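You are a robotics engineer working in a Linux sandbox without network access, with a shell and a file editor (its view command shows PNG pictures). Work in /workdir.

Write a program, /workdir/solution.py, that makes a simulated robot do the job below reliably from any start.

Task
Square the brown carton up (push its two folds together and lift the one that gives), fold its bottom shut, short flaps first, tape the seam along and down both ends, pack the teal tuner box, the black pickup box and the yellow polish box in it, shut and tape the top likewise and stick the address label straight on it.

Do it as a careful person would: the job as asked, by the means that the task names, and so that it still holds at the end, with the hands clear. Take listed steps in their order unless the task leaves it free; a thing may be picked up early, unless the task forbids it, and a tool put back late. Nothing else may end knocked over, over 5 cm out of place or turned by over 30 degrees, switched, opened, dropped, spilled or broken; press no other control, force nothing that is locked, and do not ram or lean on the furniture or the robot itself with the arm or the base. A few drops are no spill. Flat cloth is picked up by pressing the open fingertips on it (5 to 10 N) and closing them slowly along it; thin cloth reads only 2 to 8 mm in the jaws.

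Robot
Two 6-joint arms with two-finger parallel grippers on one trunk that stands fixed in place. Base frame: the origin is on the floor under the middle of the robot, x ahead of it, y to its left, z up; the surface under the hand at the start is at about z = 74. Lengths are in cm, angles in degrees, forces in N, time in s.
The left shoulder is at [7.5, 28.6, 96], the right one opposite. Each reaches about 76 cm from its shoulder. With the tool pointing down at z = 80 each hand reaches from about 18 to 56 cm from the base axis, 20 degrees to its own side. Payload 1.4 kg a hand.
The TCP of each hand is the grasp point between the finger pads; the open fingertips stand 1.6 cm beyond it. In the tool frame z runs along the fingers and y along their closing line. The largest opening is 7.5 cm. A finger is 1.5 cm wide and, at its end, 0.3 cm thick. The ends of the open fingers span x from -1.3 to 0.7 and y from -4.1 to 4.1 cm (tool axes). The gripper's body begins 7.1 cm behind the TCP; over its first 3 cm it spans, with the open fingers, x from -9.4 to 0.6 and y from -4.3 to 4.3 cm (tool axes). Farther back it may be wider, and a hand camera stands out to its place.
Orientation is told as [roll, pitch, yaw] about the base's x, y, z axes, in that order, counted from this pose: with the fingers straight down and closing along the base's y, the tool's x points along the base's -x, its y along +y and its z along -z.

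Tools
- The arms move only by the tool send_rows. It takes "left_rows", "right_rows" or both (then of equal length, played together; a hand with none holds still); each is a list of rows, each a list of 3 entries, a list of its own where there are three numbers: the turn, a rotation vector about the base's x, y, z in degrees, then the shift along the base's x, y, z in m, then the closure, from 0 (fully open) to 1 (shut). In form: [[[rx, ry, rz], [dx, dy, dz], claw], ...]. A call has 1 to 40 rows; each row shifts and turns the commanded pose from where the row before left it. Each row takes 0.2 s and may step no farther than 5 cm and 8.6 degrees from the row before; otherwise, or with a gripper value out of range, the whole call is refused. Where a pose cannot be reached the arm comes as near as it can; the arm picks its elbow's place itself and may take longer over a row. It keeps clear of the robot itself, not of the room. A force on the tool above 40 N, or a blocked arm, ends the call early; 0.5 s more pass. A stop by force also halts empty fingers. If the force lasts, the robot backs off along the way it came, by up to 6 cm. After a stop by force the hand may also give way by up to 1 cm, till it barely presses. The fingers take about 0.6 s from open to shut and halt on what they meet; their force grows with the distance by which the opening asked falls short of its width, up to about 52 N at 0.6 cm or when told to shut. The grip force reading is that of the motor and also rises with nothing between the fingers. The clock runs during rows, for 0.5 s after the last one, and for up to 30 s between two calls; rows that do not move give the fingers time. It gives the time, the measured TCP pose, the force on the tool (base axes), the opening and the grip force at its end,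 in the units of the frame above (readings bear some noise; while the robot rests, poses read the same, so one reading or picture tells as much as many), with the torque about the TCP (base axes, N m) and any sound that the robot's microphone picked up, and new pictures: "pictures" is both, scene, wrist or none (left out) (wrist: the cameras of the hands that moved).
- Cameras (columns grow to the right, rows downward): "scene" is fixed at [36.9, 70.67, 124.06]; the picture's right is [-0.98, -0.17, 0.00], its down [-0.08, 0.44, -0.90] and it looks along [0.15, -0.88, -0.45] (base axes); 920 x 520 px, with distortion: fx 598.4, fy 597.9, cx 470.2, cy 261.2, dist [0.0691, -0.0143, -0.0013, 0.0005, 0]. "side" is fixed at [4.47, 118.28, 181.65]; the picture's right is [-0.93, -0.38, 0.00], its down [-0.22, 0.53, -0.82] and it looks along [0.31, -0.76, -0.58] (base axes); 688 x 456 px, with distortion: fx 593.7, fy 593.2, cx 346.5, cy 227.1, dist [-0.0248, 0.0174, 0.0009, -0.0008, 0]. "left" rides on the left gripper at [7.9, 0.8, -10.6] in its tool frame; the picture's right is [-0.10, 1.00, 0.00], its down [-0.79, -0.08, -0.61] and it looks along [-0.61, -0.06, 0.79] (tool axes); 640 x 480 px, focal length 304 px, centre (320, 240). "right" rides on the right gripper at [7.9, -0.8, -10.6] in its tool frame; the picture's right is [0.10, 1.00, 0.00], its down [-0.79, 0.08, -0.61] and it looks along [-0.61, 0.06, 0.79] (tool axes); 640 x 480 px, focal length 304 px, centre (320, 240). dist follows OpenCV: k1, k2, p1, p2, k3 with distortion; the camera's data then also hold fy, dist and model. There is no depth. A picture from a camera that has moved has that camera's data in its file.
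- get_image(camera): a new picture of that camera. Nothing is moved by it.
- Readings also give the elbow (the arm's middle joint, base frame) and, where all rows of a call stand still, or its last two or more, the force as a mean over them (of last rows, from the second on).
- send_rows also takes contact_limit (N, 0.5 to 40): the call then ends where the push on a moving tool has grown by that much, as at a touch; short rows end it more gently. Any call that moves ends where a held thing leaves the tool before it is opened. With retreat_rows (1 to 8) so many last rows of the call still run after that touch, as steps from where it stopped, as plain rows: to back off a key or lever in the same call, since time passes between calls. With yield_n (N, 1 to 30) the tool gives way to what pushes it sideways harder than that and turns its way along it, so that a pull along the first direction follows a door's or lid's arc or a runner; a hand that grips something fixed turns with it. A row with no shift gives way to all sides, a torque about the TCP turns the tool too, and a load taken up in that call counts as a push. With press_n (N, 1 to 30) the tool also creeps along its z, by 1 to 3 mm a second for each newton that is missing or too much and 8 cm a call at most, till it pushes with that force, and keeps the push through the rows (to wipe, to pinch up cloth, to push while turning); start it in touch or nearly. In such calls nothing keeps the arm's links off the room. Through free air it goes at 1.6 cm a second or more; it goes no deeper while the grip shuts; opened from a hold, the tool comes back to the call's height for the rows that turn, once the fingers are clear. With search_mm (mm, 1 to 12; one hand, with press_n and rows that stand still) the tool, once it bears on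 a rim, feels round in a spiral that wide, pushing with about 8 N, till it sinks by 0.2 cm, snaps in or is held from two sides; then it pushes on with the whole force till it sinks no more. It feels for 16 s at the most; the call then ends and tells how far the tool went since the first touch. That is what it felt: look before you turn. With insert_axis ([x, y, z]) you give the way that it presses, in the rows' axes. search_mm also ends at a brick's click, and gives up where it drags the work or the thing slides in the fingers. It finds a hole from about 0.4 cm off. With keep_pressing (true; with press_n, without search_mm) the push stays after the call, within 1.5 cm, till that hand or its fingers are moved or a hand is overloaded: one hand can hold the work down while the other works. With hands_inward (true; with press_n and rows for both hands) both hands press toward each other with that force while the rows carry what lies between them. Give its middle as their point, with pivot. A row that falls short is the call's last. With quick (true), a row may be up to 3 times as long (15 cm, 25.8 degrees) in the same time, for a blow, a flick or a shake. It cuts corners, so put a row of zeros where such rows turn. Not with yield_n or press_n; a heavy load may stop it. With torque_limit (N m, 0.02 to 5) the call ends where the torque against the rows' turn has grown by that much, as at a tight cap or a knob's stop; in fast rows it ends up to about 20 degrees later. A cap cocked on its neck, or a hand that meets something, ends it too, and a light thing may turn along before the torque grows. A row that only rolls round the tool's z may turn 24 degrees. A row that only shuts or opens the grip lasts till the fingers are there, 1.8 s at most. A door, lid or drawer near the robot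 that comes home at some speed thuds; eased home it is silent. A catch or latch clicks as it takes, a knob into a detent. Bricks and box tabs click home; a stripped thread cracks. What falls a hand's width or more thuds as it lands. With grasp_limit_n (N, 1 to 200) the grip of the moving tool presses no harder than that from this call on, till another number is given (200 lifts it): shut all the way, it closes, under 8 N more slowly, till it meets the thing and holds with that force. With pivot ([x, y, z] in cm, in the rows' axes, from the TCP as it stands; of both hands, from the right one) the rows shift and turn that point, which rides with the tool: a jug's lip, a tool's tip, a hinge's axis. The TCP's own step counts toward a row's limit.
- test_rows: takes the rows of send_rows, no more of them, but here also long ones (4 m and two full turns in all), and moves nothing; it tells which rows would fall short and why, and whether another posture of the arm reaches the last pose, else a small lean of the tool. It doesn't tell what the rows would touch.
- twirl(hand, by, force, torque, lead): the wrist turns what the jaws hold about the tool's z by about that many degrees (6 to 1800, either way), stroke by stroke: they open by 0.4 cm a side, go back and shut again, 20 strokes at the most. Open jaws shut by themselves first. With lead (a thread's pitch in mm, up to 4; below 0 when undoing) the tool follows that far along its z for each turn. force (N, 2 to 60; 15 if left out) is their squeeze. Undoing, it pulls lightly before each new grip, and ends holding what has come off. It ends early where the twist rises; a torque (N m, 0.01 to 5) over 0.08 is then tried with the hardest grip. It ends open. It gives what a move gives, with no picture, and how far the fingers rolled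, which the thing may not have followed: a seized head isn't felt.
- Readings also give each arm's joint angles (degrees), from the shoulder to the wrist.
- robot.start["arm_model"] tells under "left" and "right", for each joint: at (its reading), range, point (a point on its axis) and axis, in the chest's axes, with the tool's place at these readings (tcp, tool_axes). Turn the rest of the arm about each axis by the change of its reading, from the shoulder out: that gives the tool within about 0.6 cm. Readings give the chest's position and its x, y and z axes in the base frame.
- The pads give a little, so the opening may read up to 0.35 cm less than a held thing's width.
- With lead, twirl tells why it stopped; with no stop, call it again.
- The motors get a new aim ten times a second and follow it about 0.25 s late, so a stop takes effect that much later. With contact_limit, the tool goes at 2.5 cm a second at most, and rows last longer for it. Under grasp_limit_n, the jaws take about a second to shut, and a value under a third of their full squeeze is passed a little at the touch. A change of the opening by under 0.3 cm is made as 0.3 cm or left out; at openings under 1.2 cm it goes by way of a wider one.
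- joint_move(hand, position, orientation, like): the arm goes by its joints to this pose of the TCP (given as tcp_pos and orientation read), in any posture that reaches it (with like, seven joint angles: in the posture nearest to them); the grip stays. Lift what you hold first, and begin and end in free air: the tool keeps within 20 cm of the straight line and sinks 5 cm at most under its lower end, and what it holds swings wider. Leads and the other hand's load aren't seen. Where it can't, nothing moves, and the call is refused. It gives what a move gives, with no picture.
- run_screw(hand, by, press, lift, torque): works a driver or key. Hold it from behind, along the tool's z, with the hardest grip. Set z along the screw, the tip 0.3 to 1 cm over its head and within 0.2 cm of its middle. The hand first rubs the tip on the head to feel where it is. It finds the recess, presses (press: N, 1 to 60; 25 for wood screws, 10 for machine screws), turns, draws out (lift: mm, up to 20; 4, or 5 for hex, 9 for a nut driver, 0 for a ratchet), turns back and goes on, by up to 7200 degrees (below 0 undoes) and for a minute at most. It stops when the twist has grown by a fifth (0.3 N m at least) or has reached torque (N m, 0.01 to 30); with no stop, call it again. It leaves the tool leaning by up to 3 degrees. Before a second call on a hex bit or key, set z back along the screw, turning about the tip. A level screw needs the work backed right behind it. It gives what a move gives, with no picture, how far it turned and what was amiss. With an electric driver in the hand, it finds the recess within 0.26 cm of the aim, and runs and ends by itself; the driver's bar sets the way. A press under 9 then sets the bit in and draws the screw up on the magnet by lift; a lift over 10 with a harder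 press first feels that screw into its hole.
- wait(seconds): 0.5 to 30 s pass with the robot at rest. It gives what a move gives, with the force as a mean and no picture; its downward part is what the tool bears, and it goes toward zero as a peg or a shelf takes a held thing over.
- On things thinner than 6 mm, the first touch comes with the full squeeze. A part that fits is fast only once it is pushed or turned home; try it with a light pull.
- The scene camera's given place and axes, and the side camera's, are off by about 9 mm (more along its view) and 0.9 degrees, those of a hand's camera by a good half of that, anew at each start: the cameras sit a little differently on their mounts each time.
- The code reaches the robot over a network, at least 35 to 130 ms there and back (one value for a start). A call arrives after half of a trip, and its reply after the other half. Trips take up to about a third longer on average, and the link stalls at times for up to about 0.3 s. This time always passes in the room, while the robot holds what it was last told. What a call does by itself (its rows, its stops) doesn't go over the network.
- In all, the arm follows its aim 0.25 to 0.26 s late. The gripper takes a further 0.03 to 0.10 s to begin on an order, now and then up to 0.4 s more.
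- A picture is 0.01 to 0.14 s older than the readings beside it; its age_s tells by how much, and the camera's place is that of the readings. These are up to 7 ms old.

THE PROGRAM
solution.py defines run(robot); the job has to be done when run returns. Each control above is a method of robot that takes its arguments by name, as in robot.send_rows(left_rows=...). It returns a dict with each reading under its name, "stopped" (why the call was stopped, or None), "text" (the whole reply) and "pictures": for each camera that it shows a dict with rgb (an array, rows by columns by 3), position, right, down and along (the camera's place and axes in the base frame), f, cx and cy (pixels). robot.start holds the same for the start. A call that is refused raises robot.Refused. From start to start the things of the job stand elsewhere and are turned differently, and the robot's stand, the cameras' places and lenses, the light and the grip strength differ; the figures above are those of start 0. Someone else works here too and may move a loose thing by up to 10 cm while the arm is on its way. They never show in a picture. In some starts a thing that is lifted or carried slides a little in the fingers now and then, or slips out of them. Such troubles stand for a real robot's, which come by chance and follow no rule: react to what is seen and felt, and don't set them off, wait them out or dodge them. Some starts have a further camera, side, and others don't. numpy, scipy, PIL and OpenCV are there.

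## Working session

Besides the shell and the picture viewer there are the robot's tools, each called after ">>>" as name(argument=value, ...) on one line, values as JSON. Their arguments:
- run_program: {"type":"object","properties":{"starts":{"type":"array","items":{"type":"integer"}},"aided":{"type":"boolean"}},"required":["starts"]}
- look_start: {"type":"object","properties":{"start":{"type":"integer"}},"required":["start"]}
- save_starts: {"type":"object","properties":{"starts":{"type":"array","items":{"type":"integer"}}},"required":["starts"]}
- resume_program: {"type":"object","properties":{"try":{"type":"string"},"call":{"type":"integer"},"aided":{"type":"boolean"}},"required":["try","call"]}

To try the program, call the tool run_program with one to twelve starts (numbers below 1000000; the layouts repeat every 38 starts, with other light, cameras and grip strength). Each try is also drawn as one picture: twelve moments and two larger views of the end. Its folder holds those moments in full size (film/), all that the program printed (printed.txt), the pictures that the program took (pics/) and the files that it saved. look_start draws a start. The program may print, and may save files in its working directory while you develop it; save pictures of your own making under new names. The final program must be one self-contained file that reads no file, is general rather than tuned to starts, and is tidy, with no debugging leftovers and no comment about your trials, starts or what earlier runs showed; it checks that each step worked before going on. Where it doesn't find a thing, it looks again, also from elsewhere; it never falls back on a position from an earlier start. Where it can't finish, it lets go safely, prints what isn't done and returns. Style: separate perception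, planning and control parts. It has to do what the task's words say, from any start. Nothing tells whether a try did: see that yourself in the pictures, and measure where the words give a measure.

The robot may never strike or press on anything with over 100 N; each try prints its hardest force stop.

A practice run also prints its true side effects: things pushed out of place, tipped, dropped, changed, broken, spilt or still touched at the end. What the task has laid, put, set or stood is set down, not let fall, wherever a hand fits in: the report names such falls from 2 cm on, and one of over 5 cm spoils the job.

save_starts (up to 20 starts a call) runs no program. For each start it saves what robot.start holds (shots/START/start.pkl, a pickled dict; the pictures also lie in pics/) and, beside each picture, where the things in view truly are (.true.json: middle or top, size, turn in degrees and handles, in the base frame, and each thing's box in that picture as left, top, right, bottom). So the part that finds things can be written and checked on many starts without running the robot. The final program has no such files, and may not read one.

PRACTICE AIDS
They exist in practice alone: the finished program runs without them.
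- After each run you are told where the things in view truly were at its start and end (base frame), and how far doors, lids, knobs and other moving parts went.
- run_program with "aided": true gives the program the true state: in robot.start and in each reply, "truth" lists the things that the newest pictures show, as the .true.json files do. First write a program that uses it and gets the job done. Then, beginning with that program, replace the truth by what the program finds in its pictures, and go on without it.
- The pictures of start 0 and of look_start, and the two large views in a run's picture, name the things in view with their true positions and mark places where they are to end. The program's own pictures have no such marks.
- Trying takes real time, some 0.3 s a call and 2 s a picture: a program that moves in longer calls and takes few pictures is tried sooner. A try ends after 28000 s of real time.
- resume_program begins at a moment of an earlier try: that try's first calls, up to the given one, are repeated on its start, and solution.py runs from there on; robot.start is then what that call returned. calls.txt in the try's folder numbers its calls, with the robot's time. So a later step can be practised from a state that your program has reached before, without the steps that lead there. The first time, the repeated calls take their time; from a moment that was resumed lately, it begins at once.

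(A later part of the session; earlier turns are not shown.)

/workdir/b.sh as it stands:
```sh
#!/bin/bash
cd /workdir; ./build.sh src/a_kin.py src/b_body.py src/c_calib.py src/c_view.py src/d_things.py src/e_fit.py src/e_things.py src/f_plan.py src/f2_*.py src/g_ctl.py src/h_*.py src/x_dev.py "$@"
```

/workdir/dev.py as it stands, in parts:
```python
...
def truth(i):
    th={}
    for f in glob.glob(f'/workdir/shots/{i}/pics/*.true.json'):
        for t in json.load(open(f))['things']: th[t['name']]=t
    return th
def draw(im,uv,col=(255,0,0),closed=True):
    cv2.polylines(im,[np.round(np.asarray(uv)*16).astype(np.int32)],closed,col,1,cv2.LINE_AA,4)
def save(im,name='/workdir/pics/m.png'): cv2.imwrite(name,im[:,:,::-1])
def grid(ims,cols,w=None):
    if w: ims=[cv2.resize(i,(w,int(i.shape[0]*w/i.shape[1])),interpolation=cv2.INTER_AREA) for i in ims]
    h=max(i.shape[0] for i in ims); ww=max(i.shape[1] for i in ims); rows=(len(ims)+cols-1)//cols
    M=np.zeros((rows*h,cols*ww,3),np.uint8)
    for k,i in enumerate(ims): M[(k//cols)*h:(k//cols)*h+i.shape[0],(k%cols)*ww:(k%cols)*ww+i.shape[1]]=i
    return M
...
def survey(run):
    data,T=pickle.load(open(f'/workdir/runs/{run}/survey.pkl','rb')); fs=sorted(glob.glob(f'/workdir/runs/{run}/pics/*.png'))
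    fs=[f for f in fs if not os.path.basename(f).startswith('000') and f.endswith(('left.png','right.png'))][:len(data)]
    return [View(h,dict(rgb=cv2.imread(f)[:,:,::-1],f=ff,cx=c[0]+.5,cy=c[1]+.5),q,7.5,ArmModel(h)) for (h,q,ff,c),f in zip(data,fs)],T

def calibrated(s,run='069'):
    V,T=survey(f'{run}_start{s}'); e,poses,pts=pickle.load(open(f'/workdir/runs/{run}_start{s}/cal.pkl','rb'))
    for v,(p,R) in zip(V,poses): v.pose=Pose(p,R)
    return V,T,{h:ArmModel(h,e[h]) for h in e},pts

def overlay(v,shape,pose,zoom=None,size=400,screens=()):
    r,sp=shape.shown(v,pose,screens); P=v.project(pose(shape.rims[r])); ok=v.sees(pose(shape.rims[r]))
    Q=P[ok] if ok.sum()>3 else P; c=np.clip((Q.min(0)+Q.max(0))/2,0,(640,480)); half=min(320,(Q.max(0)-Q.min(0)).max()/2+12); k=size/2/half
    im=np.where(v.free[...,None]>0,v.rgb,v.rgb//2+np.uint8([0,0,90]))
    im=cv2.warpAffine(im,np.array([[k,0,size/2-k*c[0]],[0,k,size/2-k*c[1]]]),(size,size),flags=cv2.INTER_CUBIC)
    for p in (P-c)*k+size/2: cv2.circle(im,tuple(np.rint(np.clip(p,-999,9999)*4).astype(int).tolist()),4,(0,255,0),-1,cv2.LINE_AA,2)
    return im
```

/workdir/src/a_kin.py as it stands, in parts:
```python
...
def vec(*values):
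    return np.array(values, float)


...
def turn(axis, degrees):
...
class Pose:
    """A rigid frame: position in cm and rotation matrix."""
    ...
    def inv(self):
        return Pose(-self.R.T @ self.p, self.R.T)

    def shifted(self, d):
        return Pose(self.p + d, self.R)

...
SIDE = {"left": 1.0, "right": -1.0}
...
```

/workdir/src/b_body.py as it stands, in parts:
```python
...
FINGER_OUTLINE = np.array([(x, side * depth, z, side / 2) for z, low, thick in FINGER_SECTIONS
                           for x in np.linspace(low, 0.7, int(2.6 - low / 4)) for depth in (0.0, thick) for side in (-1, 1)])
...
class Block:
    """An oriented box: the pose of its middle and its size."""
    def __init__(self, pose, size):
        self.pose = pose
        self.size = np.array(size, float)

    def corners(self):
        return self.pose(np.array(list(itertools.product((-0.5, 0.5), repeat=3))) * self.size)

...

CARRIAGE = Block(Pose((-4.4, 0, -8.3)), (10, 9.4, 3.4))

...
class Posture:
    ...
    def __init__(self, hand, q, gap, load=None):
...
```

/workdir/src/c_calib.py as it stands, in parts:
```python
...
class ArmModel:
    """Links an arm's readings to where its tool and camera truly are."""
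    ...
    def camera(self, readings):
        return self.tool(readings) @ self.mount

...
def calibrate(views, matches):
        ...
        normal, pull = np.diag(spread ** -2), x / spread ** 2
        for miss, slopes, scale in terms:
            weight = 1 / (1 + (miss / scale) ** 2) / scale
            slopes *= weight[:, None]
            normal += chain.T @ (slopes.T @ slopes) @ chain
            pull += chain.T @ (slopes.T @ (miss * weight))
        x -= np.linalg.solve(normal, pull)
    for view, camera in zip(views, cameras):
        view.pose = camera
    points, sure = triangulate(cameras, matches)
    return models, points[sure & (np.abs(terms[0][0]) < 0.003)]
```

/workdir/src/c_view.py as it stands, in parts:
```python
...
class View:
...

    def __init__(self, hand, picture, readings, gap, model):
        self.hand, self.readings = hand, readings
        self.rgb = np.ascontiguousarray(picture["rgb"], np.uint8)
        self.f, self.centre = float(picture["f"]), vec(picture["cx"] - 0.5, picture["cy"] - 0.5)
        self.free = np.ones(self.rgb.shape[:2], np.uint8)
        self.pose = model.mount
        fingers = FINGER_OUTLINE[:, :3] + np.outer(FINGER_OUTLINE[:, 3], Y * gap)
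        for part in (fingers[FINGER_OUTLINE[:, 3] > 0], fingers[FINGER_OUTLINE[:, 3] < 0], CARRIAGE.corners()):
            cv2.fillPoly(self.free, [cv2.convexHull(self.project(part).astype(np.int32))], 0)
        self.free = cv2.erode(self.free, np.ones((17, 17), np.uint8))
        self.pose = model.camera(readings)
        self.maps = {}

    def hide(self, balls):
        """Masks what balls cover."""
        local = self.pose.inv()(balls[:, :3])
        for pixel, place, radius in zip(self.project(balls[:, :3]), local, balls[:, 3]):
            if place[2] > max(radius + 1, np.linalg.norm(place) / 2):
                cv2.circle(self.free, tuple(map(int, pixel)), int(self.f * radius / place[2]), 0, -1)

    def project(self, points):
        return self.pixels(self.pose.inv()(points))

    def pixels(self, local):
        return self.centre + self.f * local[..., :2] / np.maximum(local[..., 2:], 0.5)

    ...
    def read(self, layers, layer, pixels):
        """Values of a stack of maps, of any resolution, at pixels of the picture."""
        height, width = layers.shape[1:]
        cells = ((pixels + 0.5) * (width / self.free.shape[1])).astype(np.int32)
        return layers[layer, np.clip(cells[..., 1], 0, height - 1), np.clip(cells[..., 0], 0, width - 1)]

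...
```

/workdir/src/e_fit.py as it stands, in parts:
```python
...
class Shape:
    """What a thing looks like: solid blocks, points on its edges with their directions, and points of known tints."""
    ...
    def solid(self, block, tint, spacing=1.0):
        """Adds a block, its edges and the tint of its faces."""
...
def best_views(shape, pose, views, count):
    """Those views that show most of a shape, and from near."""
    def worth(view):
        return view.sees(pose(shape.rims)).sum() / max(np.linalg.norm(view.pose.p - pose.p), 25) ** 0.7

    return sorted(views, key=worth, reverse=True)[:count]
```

```bash
cd /workdir && cat exp/e11.py exp/e12.py; echo ------; cat exp/lib5.py | head -80; echo -----; cat exp/e36.py exp/e37.py; cat mock.py; cat l.sh
```

```text
def run(robot):
    g = Rig(robot)
    def frame():
        c = g.truth["brown carton"]; return Pose(c["centre"][:2] + [74.0], turn(Z, c["yaw"]))
    C = frame(); ex, ey = C.R[:, 0], C.R[:, 1]
    RT = vec(0, -3.75, 1.6)
    def tip(p, lean=0, off=vec(0, 0, 1.6)):
        R = turn(ey, lean) @ tool_axes(-Z, -ey)
        return Pose(p - R @ off, R)
    LL, RL = -30, 18
    g.move(left=tip(C(-13, 0, 10), LL), right=tip(C(29, 0, 10), RL, RT), claw={"left": 1, "right": 0}, joint=True)
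    g.move(left=tip(C(-12.3, 0, 1.5), LL), right=tip(C(28.2, 0, 2), RL, RT))
    def arc(ph, s, rl, r=16, F=0, deep=0.0):
        a = math.radians(ph)
        p = C(11 + s + r * math.cos(a) + 0.1, 0, 0.35 + r * math.sin(a))
        return loaded("right", tip(p, rl, RT - Z * deep), unit(C(-11 + s, 0, 0) - p) * F, at=p)
    for zt in (0.9, 1.15, 0.65):
        log("==", zt)
        C = frame()
        g.move(left=tip(C(-12.0, 0, 0.9), LL), right=tip(C(28.0, 0, zt), RL, RT), step=0.4)
        g.move(left=tip(C(-10.7, 0, 0.8), LL), step=0.3)
        g.move(left=loaded("left", tip(C(-10.7, 0, 0.6), LL), -Z * 8), step=0.3)
        dz = 0
        for x in (27.8, 27.4, 27.0):
            dz -= 0.8 * (C.inv()(g.pose("right")(RT))[2] - zt)
            g.move(right=tip(C(x, 0, zt + dz), RL, RT), step=0.3)
        p = C(27, 0, zt + dz)
        g.move(right=loaded("right", tip(p, RL, RT), -ex * 8, p), step=0.3, ang=1)
        p = g.pose("right")(RT) + Z * 2.5
        g.move(right=loaded("right", tip(p, RL, RT), -ex * 10, p), step=0.4, ang=1); g.pic("right"); g.state()
        for F in (18, 26):
            r = g.move(right=loaded("right", tip(p, RL, RT), -ex * F, p), step=0.4, ang=1.5, hold=1, pictures="wrist"); g.state()
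        if g.wall() > 5: break
        g.move(right=loaded("right", tip(p, RL, RT), -ex * 4, p), step=0.8); g.move(right=tip(p - Z * 2.5 + ex, RL, RT), step=0.6)
        g.pic("left")
    C = Pose(frame().p, C.R)
    for ph, F in [(22, 18), (34, 12), (48, 6), (62, 3)]:
        g.move(right=arc(ph, 0, 18, 16, F, deep=0.2 + ph / 200), step=0.8, pictures="wrist"); g.state()
    g.move(left=tip(C(-11.3, 0, 2.5), -33), step=0.8)
    for ph, s, ll, rl, deep in [(75, 3, -35, 12, 0.8), (88, 6, -40, 2, 1.2), (100, 8, -45, -8, 1.5)]:
        g.move(left=tip(C(-11.3 + s + 2.5 / math.tan(math.radians(ph)), 0, 2.5), ll), right=arc(ph, s, rl, 16, 2, deep), step=1.0, pictures="wrist"); g.state()
    g.move(left=tip(C(-10, 0, 7), -45), step=2)
    g.move(left=tip(C(-22, 0, 20), -20), step=3)
    for ph in (112, 125, 135, 142):
        g.move(right=arc(ph, 8, -8, 15.8, 0, 1.5), step=1.0, pictures="wrist"); g.state()
    g.move(right=[arc(ph, 8, -8, 15.8, 0, 1.5) for ph in (130, 115, 100, 90)], step=1.5, pictures="scene"); g.state()
    g.move(right=g.cmd["right"].shifted(Z * 6 + ex), pictures="scene"); g.state()
def run(robot):
    g = Rig(robot)
    C = Pose((46.5, 6.8, 74.0), turn(Z, -90)); ex, ey = C.R[:, 0], C.R[:, 1]
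    RT = vec(0.3, -3.75, 1.6); LT = vec(0, 0, 1.6)
    def tip(p, lean=0, off=LT, tilt=0):
        R = turn(ex, tilt) @ turn(ey, lean) @ tool_axes(-Z, -ey)
        return Pose(p - R @ off, R)
    def arc(ph, s, rl, F=0, N=0, tilt=25):
        a = math.radians(ph)
        p = C(11 + s + 16 * math.cos(a) + 0.1, 0, 0.2 + 16 * math.sin(a))
        return loaded("right", tip(p, rl, RT, tilt), unit(C(-11 + s, 0, 0) - p) * F - Z * N, at=p)
    g.cmd["right"] = Pose((46.54, -7.81, 90.79), from_rpy([20, 0, -0.2])); g.cmd["left"] = loaded("left", tip(Pose((46.5, 5.5, 74), C.R)(-10.7, 0, 0.6), -30), -Z * 8)
    for ph, s, lz, ll, rl, tilt, N in [(62, 0, 1.3, -33, 17, 8, 0), (72, 5, 1.3, -35, 15, 15, 0), (86, 10, 1.3, -39, 12, 22, 0), (100, 14, 1.0, -43, 8, 25, 0), (102, 14, 0.7, -43, -4, 25, 8)]:
        g.move(left=loaded("left", tip(C(-11.3 + s, 0, lz), ll), ex * 8), right=arc(ph, s, rl, 9, N, tilt), step=1.0, ang=3, pictures="wrist"); g.state()
    g.move(left=tip(C(-2, 0, 2), -45), right=arc(102, 14, -4, 4, 10), step=1, pictures="wrist"); g.state()
    g.move(left=tip(C(-12, 0, 14), -30), step=3)
    for ph in (112, 125, 135, 142):
        g.move(right=arc(ph, 14, -4, 0, 10), step=1.0, pictures="wrist"); g.state()
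    g.move(right=[arc(ph, 14, -4, 0, 6) for ph in (130, 115, 100, 90)], step=1.5, pictures="scene"); g.state()
    g.move(right=g.cmd["right"].shifted(Z * 4 + ex), pictures="scene"); g.state()
------

def show(room, hand, aims, K, others=None, touched=None):
    if touched:
        for k, a in enumerate(aims):
            p = a.posture(hand); o = others[k] if isinstance(others, list) else others
            log("    ", k, "margin", round(joint_margin(hand, a.pose)), "room", room.clearance(p, None, ("carton",)), "touched", room.clearance(p, None, ("carton",), touched[k]), "other", o and ball_gap(p.bulk, o.bulk))
    log(hand, "ease", room.last_ease, "z", K.pose.R.T @ aims[2].pose.R[:, 2], K.pose.R.T @ aims[-1].pose.R[:, 2], "x", K.pose.R.T @ aims[2].pose.R[:, 0], "at", K.pose.inv()(aims[-1].place))
def fold_shorts(spy, room, arms):
    K = spy.upper(); room.blocks["carton"] = K.hull()
    SL = [(a, 6.4, 4.0) for a in (0, 20, 40, 60, 75, 75, 75)]
    SR = [(0, 6.6, 3.8), (20, 6.6, 3.8), (40, 6.6, 3.8), (60, 6.4, 3.8), (78, 6.1, 3.8), (90, 5.3, 1.5), (102, 4.6, 1.5)]
    tl = [K.blocks(max(20, a)) for a, _, _ in SL[:1] * 2 + SL]; tr = [K.blocks(max(20, a)) for a, _, _ in SR[:1] * 2 + SR]
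    L = room.choose("left", fold_options(K, 0, 1, SL, [2.5]), ignore=("carton",), touched=tl); show(room, "left", L, K, None, tl)
    Lp = [a.posture("left") for a in L]; Lp[-1] = span_aim(K, 92).posture("left")
    R = room.choose("right", fold_options(K, 0, -1, SR, [2.5, 1.5, 3.5]), Lp, ignore=("carton",), touched=tr); show(room, "right", R, K, Lp, tr)
    arms.travel("left", L[0]); arms.travel("right", R[0])
    arms.move({"left": L[1], "right": R[1]}); arms.settle("left", "right")
    for k in range(2, 9):
        arms.move({"left": L[k], "right": R[k]}, pace=1.0); spy.state(None); log("   contacts", contact(spy, arms, "left", "left"), contact(spy, arms, "right", "right"))
        if spy.wall < 65: raise Trouble("shear")
    arms.move({"left": [L[5].away(0), L[4].away(0), L[3].away(Z)]}, pace=1.2); spy.state()
    K = spy.upper(); room.blocks["carton"] = K.hull()
    arms.move({"left": span_aim(K, 28, 0)}, rest=2); arms.settle("left")
    arms.move({"left": [span_aim(K, 45, 0.2), span_aim(K, 60, 0.5), span_aim(K, 76, 0.9), span_aim(K, 93)]}, pace=1.0); spy.state()
    hold = arms.aim["left"].changed(push=-Z * 6, point=vec(0.7, 0, 1.6))
    arms.move({"left": hold, "right": [R[7].away(0), R[7].away(Z * 2 - K.pose.R[:, 0] * 2), R[7].away(Z * 9 - K.pose.R[:, 0] * 6)]}, pace=1.5); spy.state(); spy.state("left")
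    log("L tips in K", spy.upper().pose.inv()(arms.pose("left")([(0.7, 3.75, 1.6), (0.7, -3.75, 1.6)])).round(2).tolist())
def without(blocks, k): return blocks[:k] + blocks[k + 1:]
def fold_longs(spy, room, arms):
    K = spy.upper(); room.blocks["carton"] = K.hull()
    A = (0, 18, 35, 50, 66); me = arms.posture("left")
    tf = [without(K.blocks(92, (0, a)), 7) for a in (0, 0) + A]
    F = room.choose("right", pinch_options(K, A), [me] * 5 + [None] * 2, ignore=("carton",), touched=tf); show(room, "right", F, K)
    arms.travel("right", F[0]); arms.move({"right": F[1]}, pace=1.2); arms.settle("right"); arms.grip("right", 0)
    arms.move({"right": F[3:5]}, pace=1.0)
    arms.move({"left": arms.aim["left"].away(-arms.aim["left"].pose.R[:, 2] * 12)}, pace=2)
    arms.move({"right": F[5:]}, pace=1.0); spy.state()
    K = spy.upper(); room.blocks["carton"] = K.hull()
    S = [(0, 6.9, 4.5), (12, 7.0, 4.5), (24, 7.0, 4.5), (38, 7.0, 4.5), (56, 6.8, 4.5), (74, 6.5, 4.5), (91, 6.2, 4.5)]
    tn = [K.blocks(92, (max(20, a), 66 if a < 50 else 46)) for a, _, _ in S[:1] * 2 + S]
    N = room.choose("left", fold_options(K, 1, 1, S, [-3]), [arms.posture("right")] * 6 + [F[5].posture("right")] * 3, ignore=("carton",), touched=tn); show(room, "left", N, K)
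    arms.travel("left", N[0]); arms.move({"left": N[1]}, pace=1.2); arms.settle("left")
    back = [F[6]] * 4 + [F[5], F[5].toward(F[4], 0.3), F[5].toward(F[4], 0.7)]
    arms.move({"left": N[2:], "right": [r.changed(push=-l.push * vec(1, 1, 0) * 0.9 - Z * 6 * (k < 5)) for k, (l, r) in enumerate(zip(N[2:], back))]}, pace=0.8); spy.state()
    arms.move({"left": [a.away(0) for a in N[7:4:-1]] + [N[5].away(Z * 4 + K.pose.R[:, 1] * 2)]}, pace=1.5)
    arms.grip("right", 3); arms.move({"right": arms.aim["right"].away(-arms.aim["right"].pose.R[:, 2] * 5)}); spy.state()
    arms.travel("left", Aim(Pose((32, 24, 100), TOOL_DOWN), gap=6.0))
    K = spy.upper(); room.blocks["carton"] = K.hull(above=12)
    H = room.choose("right", fin_options(K), arms.posture("left"), ignore=("carton",)); show(room, "right", H, K)
    arms.travel("right", H[0]); arms.settle("right")
    for h in H[1:]: arms.move({"right": h}, pace=0.8); spy.state(None)
    spy.state()
    log("R tip in K", spy.upper().pose.inv()(arms.pose("right")(-1.3, 0, 1.6)), "felt", K.pose.R.T @ arms.felt("right"))
def set_gun(room, gun):
    for k in ("gun", "gun0", "gun1", "gun2"): room.blocks.pop(k, None)
    if gun is not None: room.blocks.update({f"gun{k}": b for k, b in enumerate(gun_blocks(gun))})
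GUNS = ("gun0", "gun1", "gun2")
def swing_gun(spy, room, arms, goal):
    gun = spy.gun(); set_gun(room, gun); poses = swing_poses(gun, goal)
    log("gun clear of carton", [round(min(room.blocks["carton"].distances(p(GUN_BALLS[:, :3])) - GUN_BALLS[:, 3]), 1) for p in poses])
    A = room.choose("left", swing_options(poses), arms.posture("right"), ignore=GUNS, touched=[gun_blocks(p)[:2] for p in poses[:1] * 2 + poses + poses[-1:] * 2])
    log("swing ease", room.last_ease, to_rpy(A[1].pose.R), gun.inv()(A[1].pose.p))
    arms.travel("left", A[0]); arms.move({"left": A[1]}, pace=1.5); arms.settle("left"); arms.grip("left", 0); spy.state("left", gun=True)
    arms.move({"left": A[3:-2]}, pace=1.5); arms.grip("left", 6); arms.move({"left": A[-1]}); spy.state("left", gun=True); spy.state(gun=True)
    if spy.gun().gap(goal)[1] > 20: log("gun not seen"); spy.truth["red tape gun"].update(centre=goal.p, yaw=goal.yaw)
    set_gun(room, spy.gun())
def take_gun(spy, room, arms):
    gun = spy.gun(); set_gun(room, gun); g = Aim(gun @ TAPING_GRASP, gap=6.0)
    log("take ease", room.ease("left", g, arms.posture("right"), None, GUNS, gun_blocks(gun)[:2]), why(room, "left", g, arms.posture("right")), len(FINGER_OUTLINE), len(HOUSING))
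    arms.travel("left", g.away(Z * 6)); arms.move({"left": g}, pace=1.5); arms.settle("left"); arms.grip("left", 0); spy.state("left", gun=True)
    set_gun(room, None); arms.load["left"] = gun_load(TAPING_GRASP)
    for dz in (1.5, 3, 3):
        arms.move({"left": arms.aim["left"].away(Z * dz)}, pace=1.0); spy.state(gun=True); log("felt", arms.felt("left"), arms.strain("left"))
    spy.state("left")
def roller(spy, arms):
    K = spy.upper(); P = arms.pose("left") @ TAPING_GRASP.inv(); h = K.pose.R.T @ -P.R[:, 0]
    log("    roller", K.pose.inv()(P(ROLLER)), "h", round(math.degrees(math.atan2(h[2], h[0]))), "felt", K.pose.R.T @ arms.felt("left"), "true", K.pose.inv()(vec(*spy.truth["red tape gun"]["centre"])) - K.pose.inv()(P.p) if spy.seen else "")
def look_at(spy, room, arms, hand, point, direction, dist, ignore=()):
    opts = []
    for a, b, roll in itertools.product((0, -20, 20, -40, 40), (0, -15, 15, -30), range(0, 360, 30)):
-----
PARK = Pose((37, 27, 76.9), turn(Z, 47)) @ Pose(-ROLL)
def run(robot):
    spy, room, arms = dev_rig(robot); blocks35(room); eyes = TrueEyes(spy, arms); room.set_gun(PARK)
    K = eyes.carton(above=5.5); ex = K.pose.R[:, 0]
    look_at(spy, room, arms, "right", K.pose(-11.3, 0, 2), ex - Z * 0.8, 18)
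    look_at(spy, room, arms, "left", K.pose(11.3, 0, 2), -ex - Z * 0.8, 20)
    L = eyes.label(); room.blocks["feeder"] = Block(L @ Pose((2.6, 0, -3.8)), (11.8, 12, 7.4))
    look_at(spy, room, arms, "right", L(-4, 0, 0), L.R @ vec(1, 0.3, -0.6), 16)
    A = room.choose("right", peel_options(L), arms.posture("left"), ignore=("feeder",)); log("peel", room.last_ease, L.R.T @ A[1].pose.R[:, 2], L.R.T @ A[1].pose.R[:, 0])
    arms.travel("left", Aim(Pose((36, 8, 102), turn(Z, -60) @ turn(Y, -40) @ TOOL_DOWN)))
    arms.travel("right", A[0]); arms.settle("right"); arms.move({"right": A[1]}, 0.8); arms.settle("right"); spy.state("right")
    def tell(cams=("right",)):
        for c in cams: spy.get_image(camera=c)
        t = spy.truth["address label"]; log("label", t["centre"], t["yaw"], t["tilt"], t.get("foot_top_z"), "in tool", arms.pose("right").inv()(vec(*t["centre"])))
    arms.grip("right", 0.0); tell()
    arms.move({"right": A[2]}, 0.5); tell(("right", "scene"))
    arms.move({"right": A[3]}, 0.8); tell(("right", "scene", "side", "left"))
PARK = Pose((37, 27, 76.9), turn(Z, 47)) @ Pose(-ROLL)
def run(robot):
    spy, room, arms = dev_rig(robot); blocks35(room); eyes = TrueEyes(spy, arms); room.set_gun(PARK)
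    K = eyes.carton(above=5.5)
    def tell(cams=("scene",)):
        for c in cams: spy.get_image(camera=c)
        t = spy.truth["address label"]; log("label", K.pose.inv()(vec(*t["centre"])), wrap(t["yaw"] + 90 - K.pose.yaw), t["tilt"], t.get("foot_top_z"), "heard", arms.reply.get("heard"))
    spot = K.pose @ Pose((-0.5, 0, SHUT_HEIGHT))
    lay = room.choose("right", lay_options(spot, 1, 0), ignore=CARTON, touched=[[K.hull(above=SHUT_HEIGHT)]] * 7, least=0.2); log("lay", room.last_ease, to_rpy(lay[3].pose.R))
    first = room.choose("left", dab_options(spot, [(4.3, 0), (1.4, 0)]), Sweep([a.posture("right") for a in lay[3:]]), ignore=CARTON); log("dab", room.last_ease, spot.R.T @ first[0].pose.R[:, 2], spot.R.T @ first[0].pose.R[:, 0])
    arms.load["right"] = np.array([(0, 0, 5, 3.0), (0, 0, 9, 3.0)])
    arms.travel("left", Aim(Pose((42, 22, 100), turn(Z, -60) @ turn(Y, -30) @ TOOL_DOWN), gap=0.0))
    arms.travel("right", lay[0]); arms.settle("right"); tell(("scene", "left", "side"))
    arms.load["right"] = None
    arms.move({"right": lay[1]}, 0.8); tell(("right",))
    arms.move({"right": lay[2]}, 0.8); tell(("right",))
    arms.move({"right": lay[3]}, 0.8); tell(("right", "left"))
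    arms.travel("left", first[0].away(Z * 2)); arms.settle("left")
    arms.move({"left": first[:5]}, 0.8); tell(("right", "left"))
    arms.move({"right": lay[4]}, rest=2); tell(("right",))
    arms.move({"right": lay[5]}, 0.6); tell(("right",))
    arms.move({"right": lay[6]}, 1.5); arms.move({"left": first[5]}); tell(("right", "left"))
    arms.travel("right", REST["right"])
    rest = room.choose("left", dab_options(spot, [(-1.4, 0), (-4.3, 0)]), arms.posture("right"), ignore=CARTON)
    arms.travel("left", rest[0].away(Z * 1))
    arms.move({"left": rest[:3]}, 0.8); tell(("left",))
    arms.move({"left": rest[3:]}, 0.8); tell(("left",))
    arms.move({"left": rest[-1].away(Z * 6)})
    arms.travel("left", REST["left"])
    look_at(spy, room, arms, "right", spot.p, K.pose.R @ vec(0.1, 1, -0.35), 20); tell(("scene", "side"))
#!/usr/bin/env python3
# dry run of solution.py without physics: mock.py RUN_DIR [local call number]
import sys, os, pickle, runpy, numpy as np, time
src = os.path.abspath(sys.argv[1]); os.makedirs('/tmp/mock', exist_ok=True); os.chdir('/tmp/mock')
G = runpy.run_path('/workdir/solution.py'); globals().update({k: G[k] for k in ('Pose','from_rpy','to_rpy','from_rotvec','inverse')})
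if src.endswith('.pkl'):
    r = pickle.load(open(src, 'rb')); import glob, json
    truth = {t['name']: t for f in glob.glob(os.path.dirname(src) + '/pics/*.true.json') for t in json.load(open(f))['things']}
else:
    f = open(src + '/replies.pkl', 'rb'); want = int(sys.argv[2]) if len(sys.argv) > 2 else 10**9
    while True:
        try: n, rr, tt = pickle.load(f)
        except EOFError: break
        r, truth = rr, tt
        if n >= want: break
class Robot:
    class Refused(Exception): pass
    def __init__(s):
        s.r = dict(r, truth=list(truth.values()), stopped=None, text='', pictures={}); s.start = dict(s.r)
        s.P = {h: Pose(r[h + '_tcp_pos'], from_rpy(r[h + '_orientation'])) for h in ('left', 'right')}
    def send_rows(s, **k):
        for h in s.P:
            rows = k.get(h + '_rows')
            if not rows: continue
            assert 1 <= len(rows) <= 40
            for w, d, c in rows:
                assert np.linalg.norm(w) <= 8.6 and np.linalg.norm(d) <= 0.05 and 0 <= c <= 1
                s.P[h] = Pose(s.P[h].p + 100 * np.array(d), from_rotvec(w) @ s.P[h].R)
            n = len(rows)
            s.r.update({h + '_tcp_pos': list(s.P[h].p), h + '_orientation': list(to_rpy(s.P[h].R)), h + '_joint angles': list(np.insert(inverse(h, s.P[h]), 2, 0)), h + '_finger_gap': round(max(7.5 * (1 - c), float(os.environ.get('GAP', 0))), 2)})
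        s.r['t'] += 0.2 * n + 0.6
        return dict(s.r)
    def get_image(s, camera): return dict(s.r, pictures={camera: dict(rgb=np.zeros((480, 640, 3), np.uint8), f=304, cx=320, cy=240)})
    def joint_move(s, **k): return dict(s.r)
    def wait(s, **k): return dict(s.r)
t = time.time(); R = Robot(); G['run'](R); print('mock ok; robot time', round(R.r['t'] - r['t']), 'cpu', round(time.time() - t))
#!/bin/bash
# compact log: l.sh [width] [B|T]
sed 's/ B \[[^]]*\]//; s/  */ /g; s/\[ /[/g; s/ tip / /; s/\. / /g; s/\.\]/]/g; s/ carton / C /; s/ gap / g/' $(/workdir/last.sh)log.txt | cut -c1-${1:-130}
```

```bash
cd /workdir && ls runs | tail -20; ls runs/069_start28 runs/069_start28/pics | head -80; python3 -c "
import json
exec(open('dev.py').read())
T=truth(28)
for k,v in T.items(): print(k,{a:b for a,b in v.items() if a not in ('name','box')})
"; cat /tmp/c2.py; cat /tmp/ortho.py
```

```text
061_start35
062_start35
063_start35
064_start35
065_start35
066_start35
067_start35
068_start35
069_start1
069_start12
069_start14
069_start21
069_start23
069_start28
069_start29
069_start3
069_start33
069_start34
069_start37
069_start8
runs/069_start28:
cal.pkl
calls.txt
film
film.png
log.txt
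matches.pkl
pics
printed.txt
replies.pkl
solution.py
survey.pkl

runs/069_start28/pics:
000_left.json
000_left.png
000_right.json
000_right.png
000_scene.json
000_scene.png
000_side.json
000_side.png
005_left.json
005_left.png
007_left.json
007_left.png
009_left.json
009_left.png
012_left.json
012_left.png
014_left.json
014_left.png
016_left.json
016_left.png
019_left.json
019_left.png
021_left.json
021_left.png
024_left.json
024_left.png
026_left.json
026_left.png
029_left.json
029_left.png
031_left.json
031_left.png
035_right.json
035_right.png
037_right.json
037_right.png
039_right.json
039_right.png
042_right.json
042_right.png
044_right.json
044_right.png
046_right.json
046_right.png
049_right.json
049_right.png
051_right.json
051_right.png
054_right.json
054_right.png
056_right.json
056_right.png
059_right.json
059_right.png
061_right.json
061_right.png
brown carton {'centre': [37.8, 4.4, 74.2], 'size': [22.0, 10.1, 0.4], 'yaw': -93.0, 'tilt': 0, 'foot_top_z': [74.0, 74.3]}
teal tuner box {'centre': [34.6, -40.7, 76.0], 'size': [11.0, 5.5, 4.0], 'yaw': 163.0, 'tilt': 0, 'foot_top_z': [74.0, 78.0]}
brown carton inside {'top': [33.4, 4.6, 82.3], 'size': [20.8, 14.8], 'yaw': -93.0}
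black pickup box {'centre': [31.8, -28.9, 75.7], 'size': [11.5, 5.0, 3.5], 'yaw': -92.0, 'tilt': 0, 'foot_top_z': [74.0, 77.5]}
yellow polish box {'centre': [45.7, -31.6, 75.7], 'size': [8.5, 4.0, 3.5], 'yaw': -86.0, 'tilt': 0, 'foot_top_z': [74.0, 77.5]}
address label {'centre': [55.2, -32.7, 81.5], 'size': [7.6, 11.4, 0.0], 'yaw': -88.0, 'tilt': 0, 'foot_top_z': [81.4, 81.6]}
brown carton left bottom flap {'centre': [29.3, 7.8, 74.8], 'handles': [[25.9, 5.5, 74.9]], 'moves': 'turns', 'axis': [-0.06, -1.0, 0.03], 'pivot': [33.3, 7.6, 74.8], 'now': 0.0, 'shut_open': [90.0, 0.0]}
brown carton front bottom flap {'centre': [28.7, 4.9, 74.2], 'handles': [[25.7, 8.6, 74.2]], 'moves': 'turns', 'axis': [0.06, 1.0, 0.0], 'pivot': [32.8, 4.6, 74.2], 'now': 0.0, 'shut_open': [90.0, 0.0]}
brown carton left wall {'centre': [38.0, 7.4, 74.8], 'moves': 'turns', 'axis': [-1.0, 0.06, 0.0], 'pivot': [37.6, -0.6, 74.9], 'now': 2.0, 'shut_open': [90.0, 0.0]}
brown carton back bottom flap {'centre': [27.8, -11.1, 75.1], 'handles': [[24.4, -14.5, 75.1]], 'moves': 'turns', 'axis': [-0.06, -1.0, 0.0], 'pivot': [31.9, -11.3, 75.1], 'now': 0.0, 'shut_open': [90.0, 0.0]}
brown carton back wall {'centre': [37.0, -11.6, 75.1], 'moves': 'turns', 'axis': [-1.0, 0.06, 0.0], 'pivot': [36.4, -22.6, 74.9], 'now': 178.0, 'shut_open': [90.0, 0.0]}
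brown carton right bottom flap {'centre': [28.1, -14.1, 74.5], 'handles': [[25.0, -11.4, 74.4]], 'moves': 'turns', 'axis': [0.06, 1.0, -0.03], 'pivot': [32.1, -14.4, 74.5], 'now': -0.0, 'shut_open': [90.0, 0.0]}
brown carton left top flap {'centre': [46.7, 6.9, 74.8], 'handles': [[50.0, 6.7, 74.8]], 'moves': 'turns', 'axis': [0.06, 1.0, -0.03], 'pivot': [42.7, 7.1, 74.8], 'now': 0.0, 'shut_open': [90.0, 0.0]}
brown carton front top flap {'centre': [47.0, 3.8, 74.2], 'handles': [[50.2, 3.7, 74.2]], 'moves': 'turns', 'axis': [-0.06, -1.0, 0.0], 'pivot': [42.9, 4.1, 74.2], 'now': 0.0, 'shut_open': [90.0, 0.0]}
brown carton right wall {'centre': [36.8, -14.6, 74.5], 'moves': 'turns', 'axis': [-1.0, 0.06, 0.0], 'pivot': [37.2, -6.6, 74.3], 'now': 2.0, 'shut_open': [90.0, 0.0]}
red tape gun {'centre': [35.9, 26.1, 76.9], 'size': [30.7, 12.5, 5.8], 'yaw': 4.0, 'tilt': 0, 'foot_top_z': [74.0, 79.8], 'handles': [[26.7, 23.7, 76.9]]}
exec(open('/workdir/dev.py').read()); import time, resource
for s in map(int,sys.argv[1:]):
    V,T=survey(f'069_start{s}'); t=time.time(); M=match_features(V); t1=time.time(); models,pts=calibrate(V,M)
    print(s,len(M[0]),len(pts),'t',round(t1-t,1),round(time.time()-t1,1),'MB',resource.getrusage(0).ru_maxrss//1000)
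    for h in SIDE: print('   ',models[h].errors)
    pickle.dump(({h:m.errors for h,m in models.items()},[(v.pose.p,v.pose.R) for v in V],pts),open(f'/workdir/runs/069_start{s}/cal.pkl','wb'))
exec(open('/workdir/dev.py').read())
ims=[]
for s in STARTS69[:6]:
    V,T,mo,pts=calibrated(s); xs,ys=np.meshgrid(np.arange(85,8,-.2),np.arange(55,-65,-.2),indexing='ij'); G=np.stack([xs,ys,xs*0+74.3],-1); st=[]
    for v in V:
        uv=v.project(G).astype(np.float32); ok=cv2.remap(v.free,uv[...,0],uv[...,1],0)>0; im=cv2.remap(v.rgb,uv[...,0],uv[...,1],1).astype(np.float32); im[~ok]=np.nan; st.append(im)
    im=np.nan_to_num(np.nanmedian(st,0)).astype(np.uint8)
    f=lambda P:np.stack([(55-P[:,1])*5,(85-P[:,0])*5],1)
    c=T['brown carton']; draw(im,f(Pose(c['centre'],turn(Z,c['yaw']))([(-11,-13.15,0),(27,-13.15,0),(27,13.15,0),(-11,13.15,0)])),(0,0,255))
    for p in f(pts[(pts[:,2]>83)][::3]).astype(int): cv2.circle(im,tuple(map(int,p)),1,(0,255,0))
    ims.append(im)
save(grid(ims,3))
```

```bash
cd /workdir && cat > /tmp/m1.py <<'E'
exec(open('/workdir/dev.py').read())
ims=[]
for s in (28,3):
  V,T,mo,pts=calibrated(s)
  for h in SIDE:
    vs=[v for v in V if v.hand==h]
    sd=np.std([v.rgb.astype(np.float32).mean(2) for v in vs],0); me=np.mean([v.rgb for v in vs],0).astype(np.uint8)
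    v=vs[0]; v.pose=mo[h].mount
    fingers = FINGER_OUTLINE[:, :3] + np.outer(FINGER_OUTLINE[:, 3], Y * 7.5)
    im=me.copy()
    for part in (fingers[FINGER_OUTLINE[:, 3] > 0], fingers[FINGER_OUTLINE[:, 3] < 0], CARRIAGE.corners()):
        draw(im,cv2.convexHull(v.project(part).astype(np.float32))[:,0],(0,255,0))
    ims.append(im); print(mo[h].errors)
save(grid(ims,2))
E
python3 /tmp/m1.py
```

```text
[-0.12  0.39 -0.52  4.28 -1.6  -1.32 -0.05  0.59 -0.66  0.39 -0.7  -0.13  0.28  0.1   0.01  0.2  -0.18]
[-0.11  0.26 -0.34 -1.88  0.02 -0.98 -0.37 -0.02  0.56 -0.25  0.26 -0.02 -0.2  -0.02 -0.01 -0.2  -0.1 ]
[ 0.04  0.42 -0.1  -2.56  0.66 -1.2  -0.14  0.41  0.41 -0.39  0.18 -0.11  0.03 -0.34 -0.01 -0.22 -0.11]
[ 0.03 -0.06  0.45 -1.1   0.1   3.98  0.1   0.12  0.   -0.11  0.05  0.05  0.04 -0.3   0.01  0.22 -0.02]
```

View /workdir/pics/m.png

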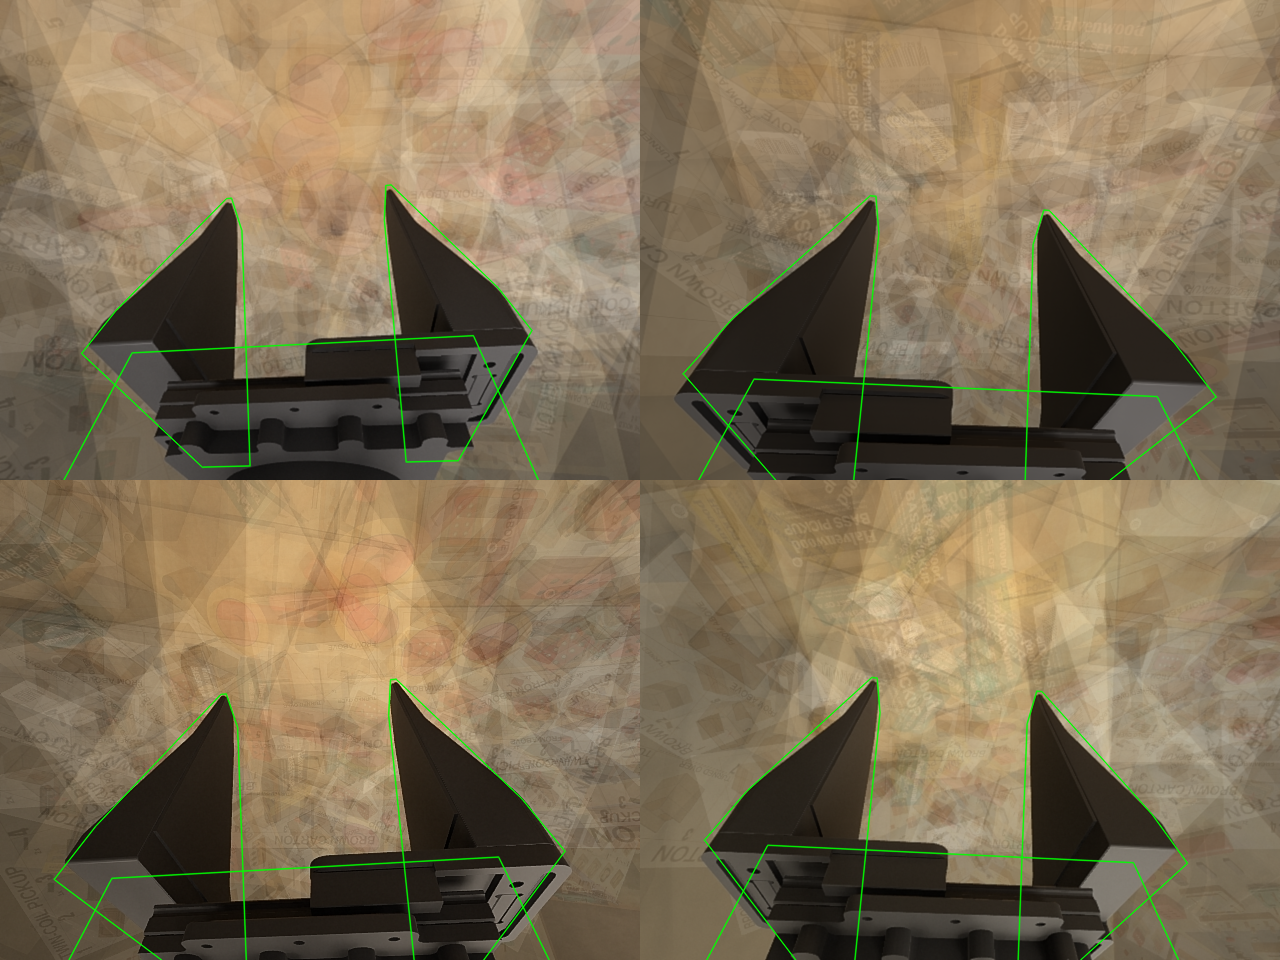

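```bash
cd /workdir && python3 - <<'E'
import re
s=open('src/b_body.py').read()
s=s.replace("CARRIAGE = Block(Pose((-4.4, 0, -8.3)), (10, 9.4, 3.4))","CARRIAGE = Block(Pose((-4.3, 0, -8.15)), (10.2, 10.6, 3.7))")
open('src/b_body.py','w').write(s)
s=open('src/c_view.py').read()
old=s[s.index("    def __init__(self, hand, picture, readings, gap, model):"):s.index("    def hide(self, balls):")]
new='''    def __init__(self, hand, picture, readings, gap, model, slack=9):
        self.hand, self.readings, self.gap = hand, readings, gap
        self.rgb = np.ascontiguousarray(picture["rgb"], np.uint8)
        self.f, self.centre = float(picture["f"]), vec(picture["cx"] - 0.5, picture["cy"] - 0.5)
        self.pose = model.camera(readings)
        self.mask(model, slack)

    def mask(self, model, slack=9):
        """Masks the hand's own fingers and body, with some pixels to spare."""
        self.free, self.maps = np.ones(self.rgb.shape[:2], np.uint8), {}
        fingers = FINGER_OUTLINE[:, :3] + np.outer(FINGER_OUTLINE[:, 3], Y * self.gap)
        for part in (fingers[FINGER_OUTLINE[:, 3] > 0], fingers[FINGER_OUTLINE[:, 3] < 0], CARRIAGE.corners()):
            cv2.fillPoly(self.free, [cv2.convexHull(self.pixels(model.mount.inv()(part)).astype(np.int32))], 0)
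        self.free = cv2.erode(self.free, np.ones((slack, slack), np.uint8))

'''
s=s.replace(old,new)
open('src/c_view.py','w').write(s)
s=open('src/c_calib.py').read()
s=s.replace("""        view.pose = camera
""","""        view.pose = camera
        view.mask(models[view.hand])
""")
open('src/c_calib.py','w').write(s)
s=open('dev.py').read()
s=s.replace("q,7.5,ArmModel(h))","q,7.5,ArmModel(h),31)")
s=s.replace("    for v,(p,R) in zip(V,poses): v.pose=Pose(p,R)\n","    for v,(p,R) in zip(V,poses): v.pose=Pose(p,R); v.mask(ArmModel(v.hand,e[v.hand]))\n")
s+='''
def ortho(V,P,xr,yr,res=0.1,stat=np.nanmedian):
    xs,ys=np.meshgrid(np.arange(*xr,res),np.arange(yr[1],yr[0],-res)); G=P(np.stack([xs,ys,xs*0],-1)); st=[]
    for v in V:
        uv=v.project(G).astype(np.float32); ok=cv2.remap(v.free,uv[...,0],uv[...,1],0)>0; im=cv2.remap(v.rgb,uv[...,0],uv[...,1],1).astype(np.float32); im[~ok]=np.nan; st.append(im)
    import warnings; warnings.simplefilter('ignore')
    return np.nan_to_num(stat(st,0)).astype(np.uint8)
'''
open('dev.py','w').write(s)
E
cat > /tmp/m2.py <<'E'
exec(open('/workdir/dev.py').read())
ims=[]
for s in (28,3,14):
  V,T,mo,pts=calibrated(s); c=T['brown carton']; P=Pose((*c['centre'][:2],75.0),turn(Z,c['yaw']))
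  ims.append(ortho(V,P,(-15,31),(-17,17),0.075))
v=V[6]; ims.append(v.rgb)
save(grid(ims,2))
E
python3 /tmp/m2.py
```

```text
(no output)
```

View /workdir/pics/m.png

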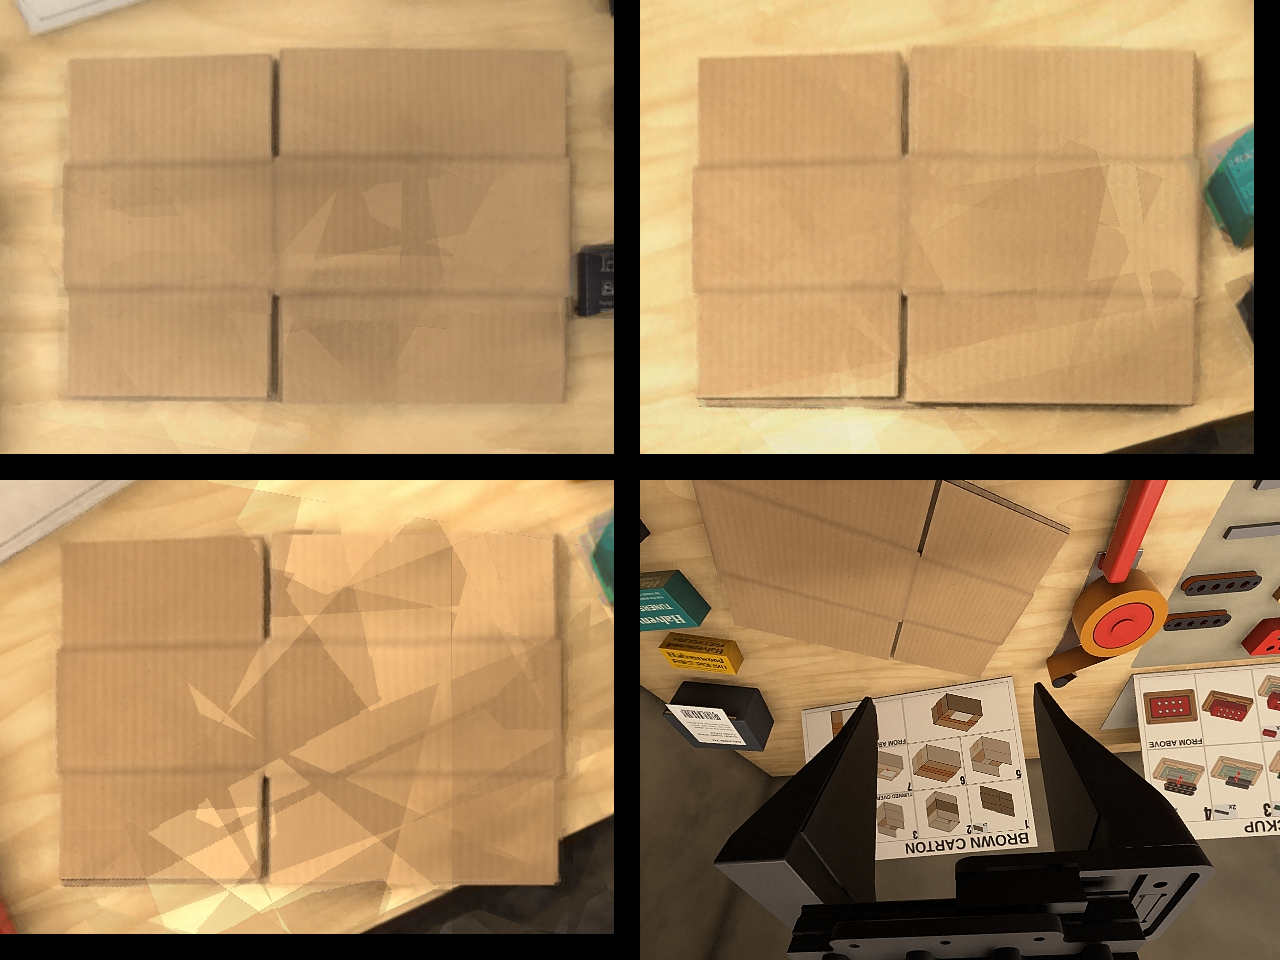

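```bash
cd /workdir && cat > /tmp/m3.py <<'E'
exec(open('/workdir/dev.py').read())
V,T,mo,pts=calibrated(28); g=T['red tape gun']; ims=[]
def gridl(im,xr,yr,res):
    for x in range(int(np.ceil(xr[0]/2))*2,int(xr[1]),2):
        u=int((x-xr[0])/res); im[:6,u]=255; cv2.putText(im,str(x),(u-6,18),0,.35,(255,255,255))
    for y in range(int(np.ceil(yr[0]/2))*2,int(yr[1]),2):
        u=int((yr[1]-y)/res)-1; im[u,:6]=255; cv2.putText(im,str(y),(8,u+3),0,.35,(255,255,255))
    return im
for z in (2.9,2.4,1.5,0,-1.5,-2.7):
    P=Pose(g['centre'],turn(Z,g['yaw'])).shifted(vec(0,0,z)); xr,yr=(-17,17),(-8,8)
    ims.append(gridl(ortho(V[:12],P,xr,yr,0.053,np.nanmean),xr,yr,0.053))
save(grid(ims,2))
E
python3 /tmp/m3.py
```

```text
(no output)
```

View /workdir/pics/m.png

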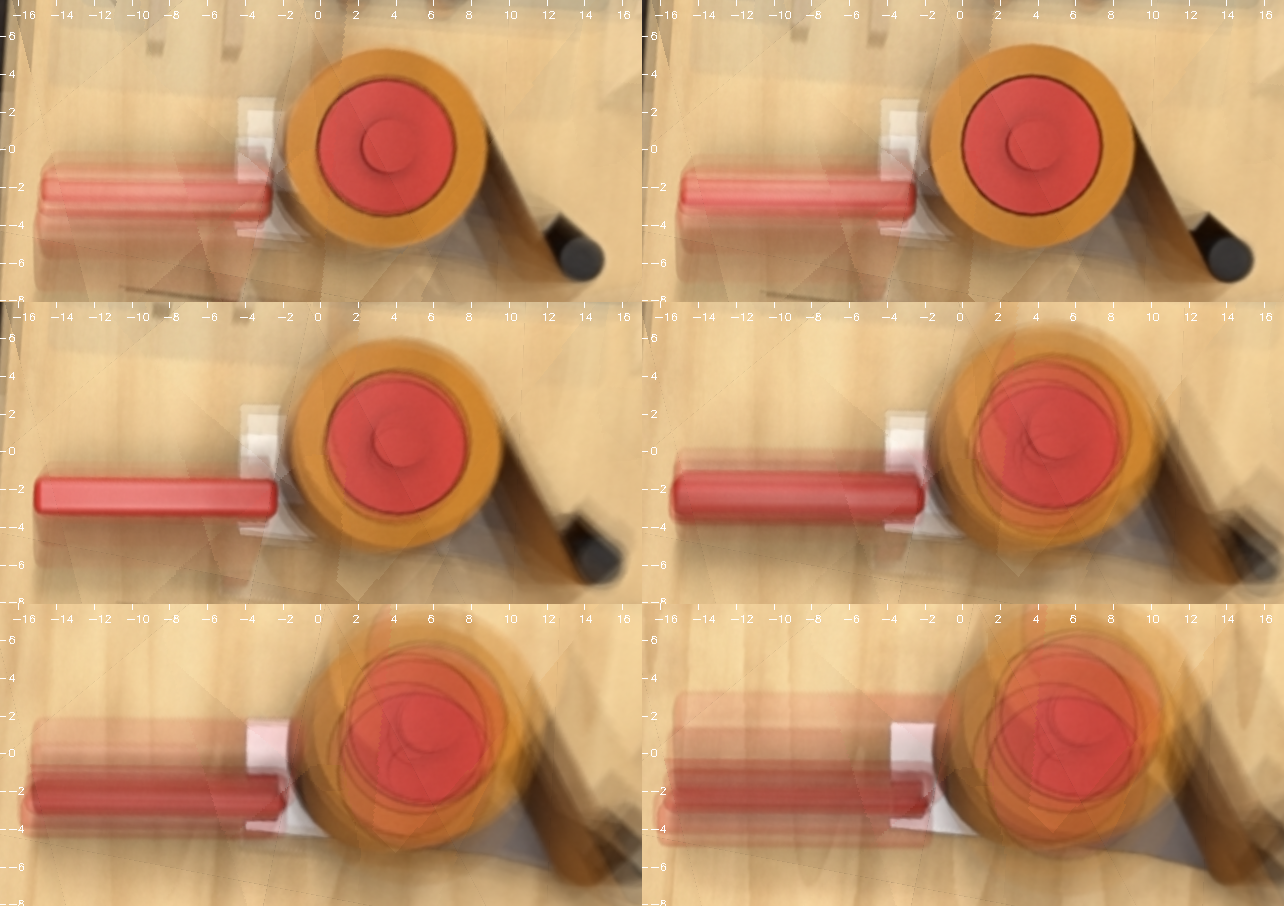

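```bash
cd /workdir && cat >> dev.py <<'E'
def gridl(im,xr,yr,res,step=2):
    for x in range(int(np.ceil(xr[0]/step))*step,int(xr[1]),step):
        u=int((x-xr[0])/res); im[:6,u]=255; cv2.putText(im,str(x),(u-6,18),0,.35,(255,255,255))
    for y in range(int(np.ceil(yr[0]/step))*step,int(yr[1]),step):
        u=int((yr[1]-y)/res)-1; im[u,:6]=255; cv2.putText(im,str(y),(8,u+3),0,.35,(255,255,255))
    return im
E
cat > /tmp/m3.py <<'E'
exec(open('/workdir/dev.py').read())
V,T,mo,pts=calibrated(28); g=T['address label']; ims=[]
for z in (0,-0.3,-7.5):
    P=Pose(g['centre'],turn(Z,g['yaw']+90)).shifted(vec(0,-.7,z)); xr,yr=(-9,12),(-9,9)
    ims.append(gridl(ortho(V[12:],P,xr,yr,0.05,np.nanmean),xr,yr,0.05))
S=Shape().solid(Block(Pose((2.6,0,-3.8)),(11.8,12,7.4)),'dark').solid(Block(Pose(),(11.4,7.6,.02)),'white'); P=P.shifted(Z*7.5)
ims+=[overlay(v,S,P,size=420) for v in best_views(S,P,V,3)]
save(grid(ims,3))
E
python3 /tmp/m3.py
```

```text
(no output)
```

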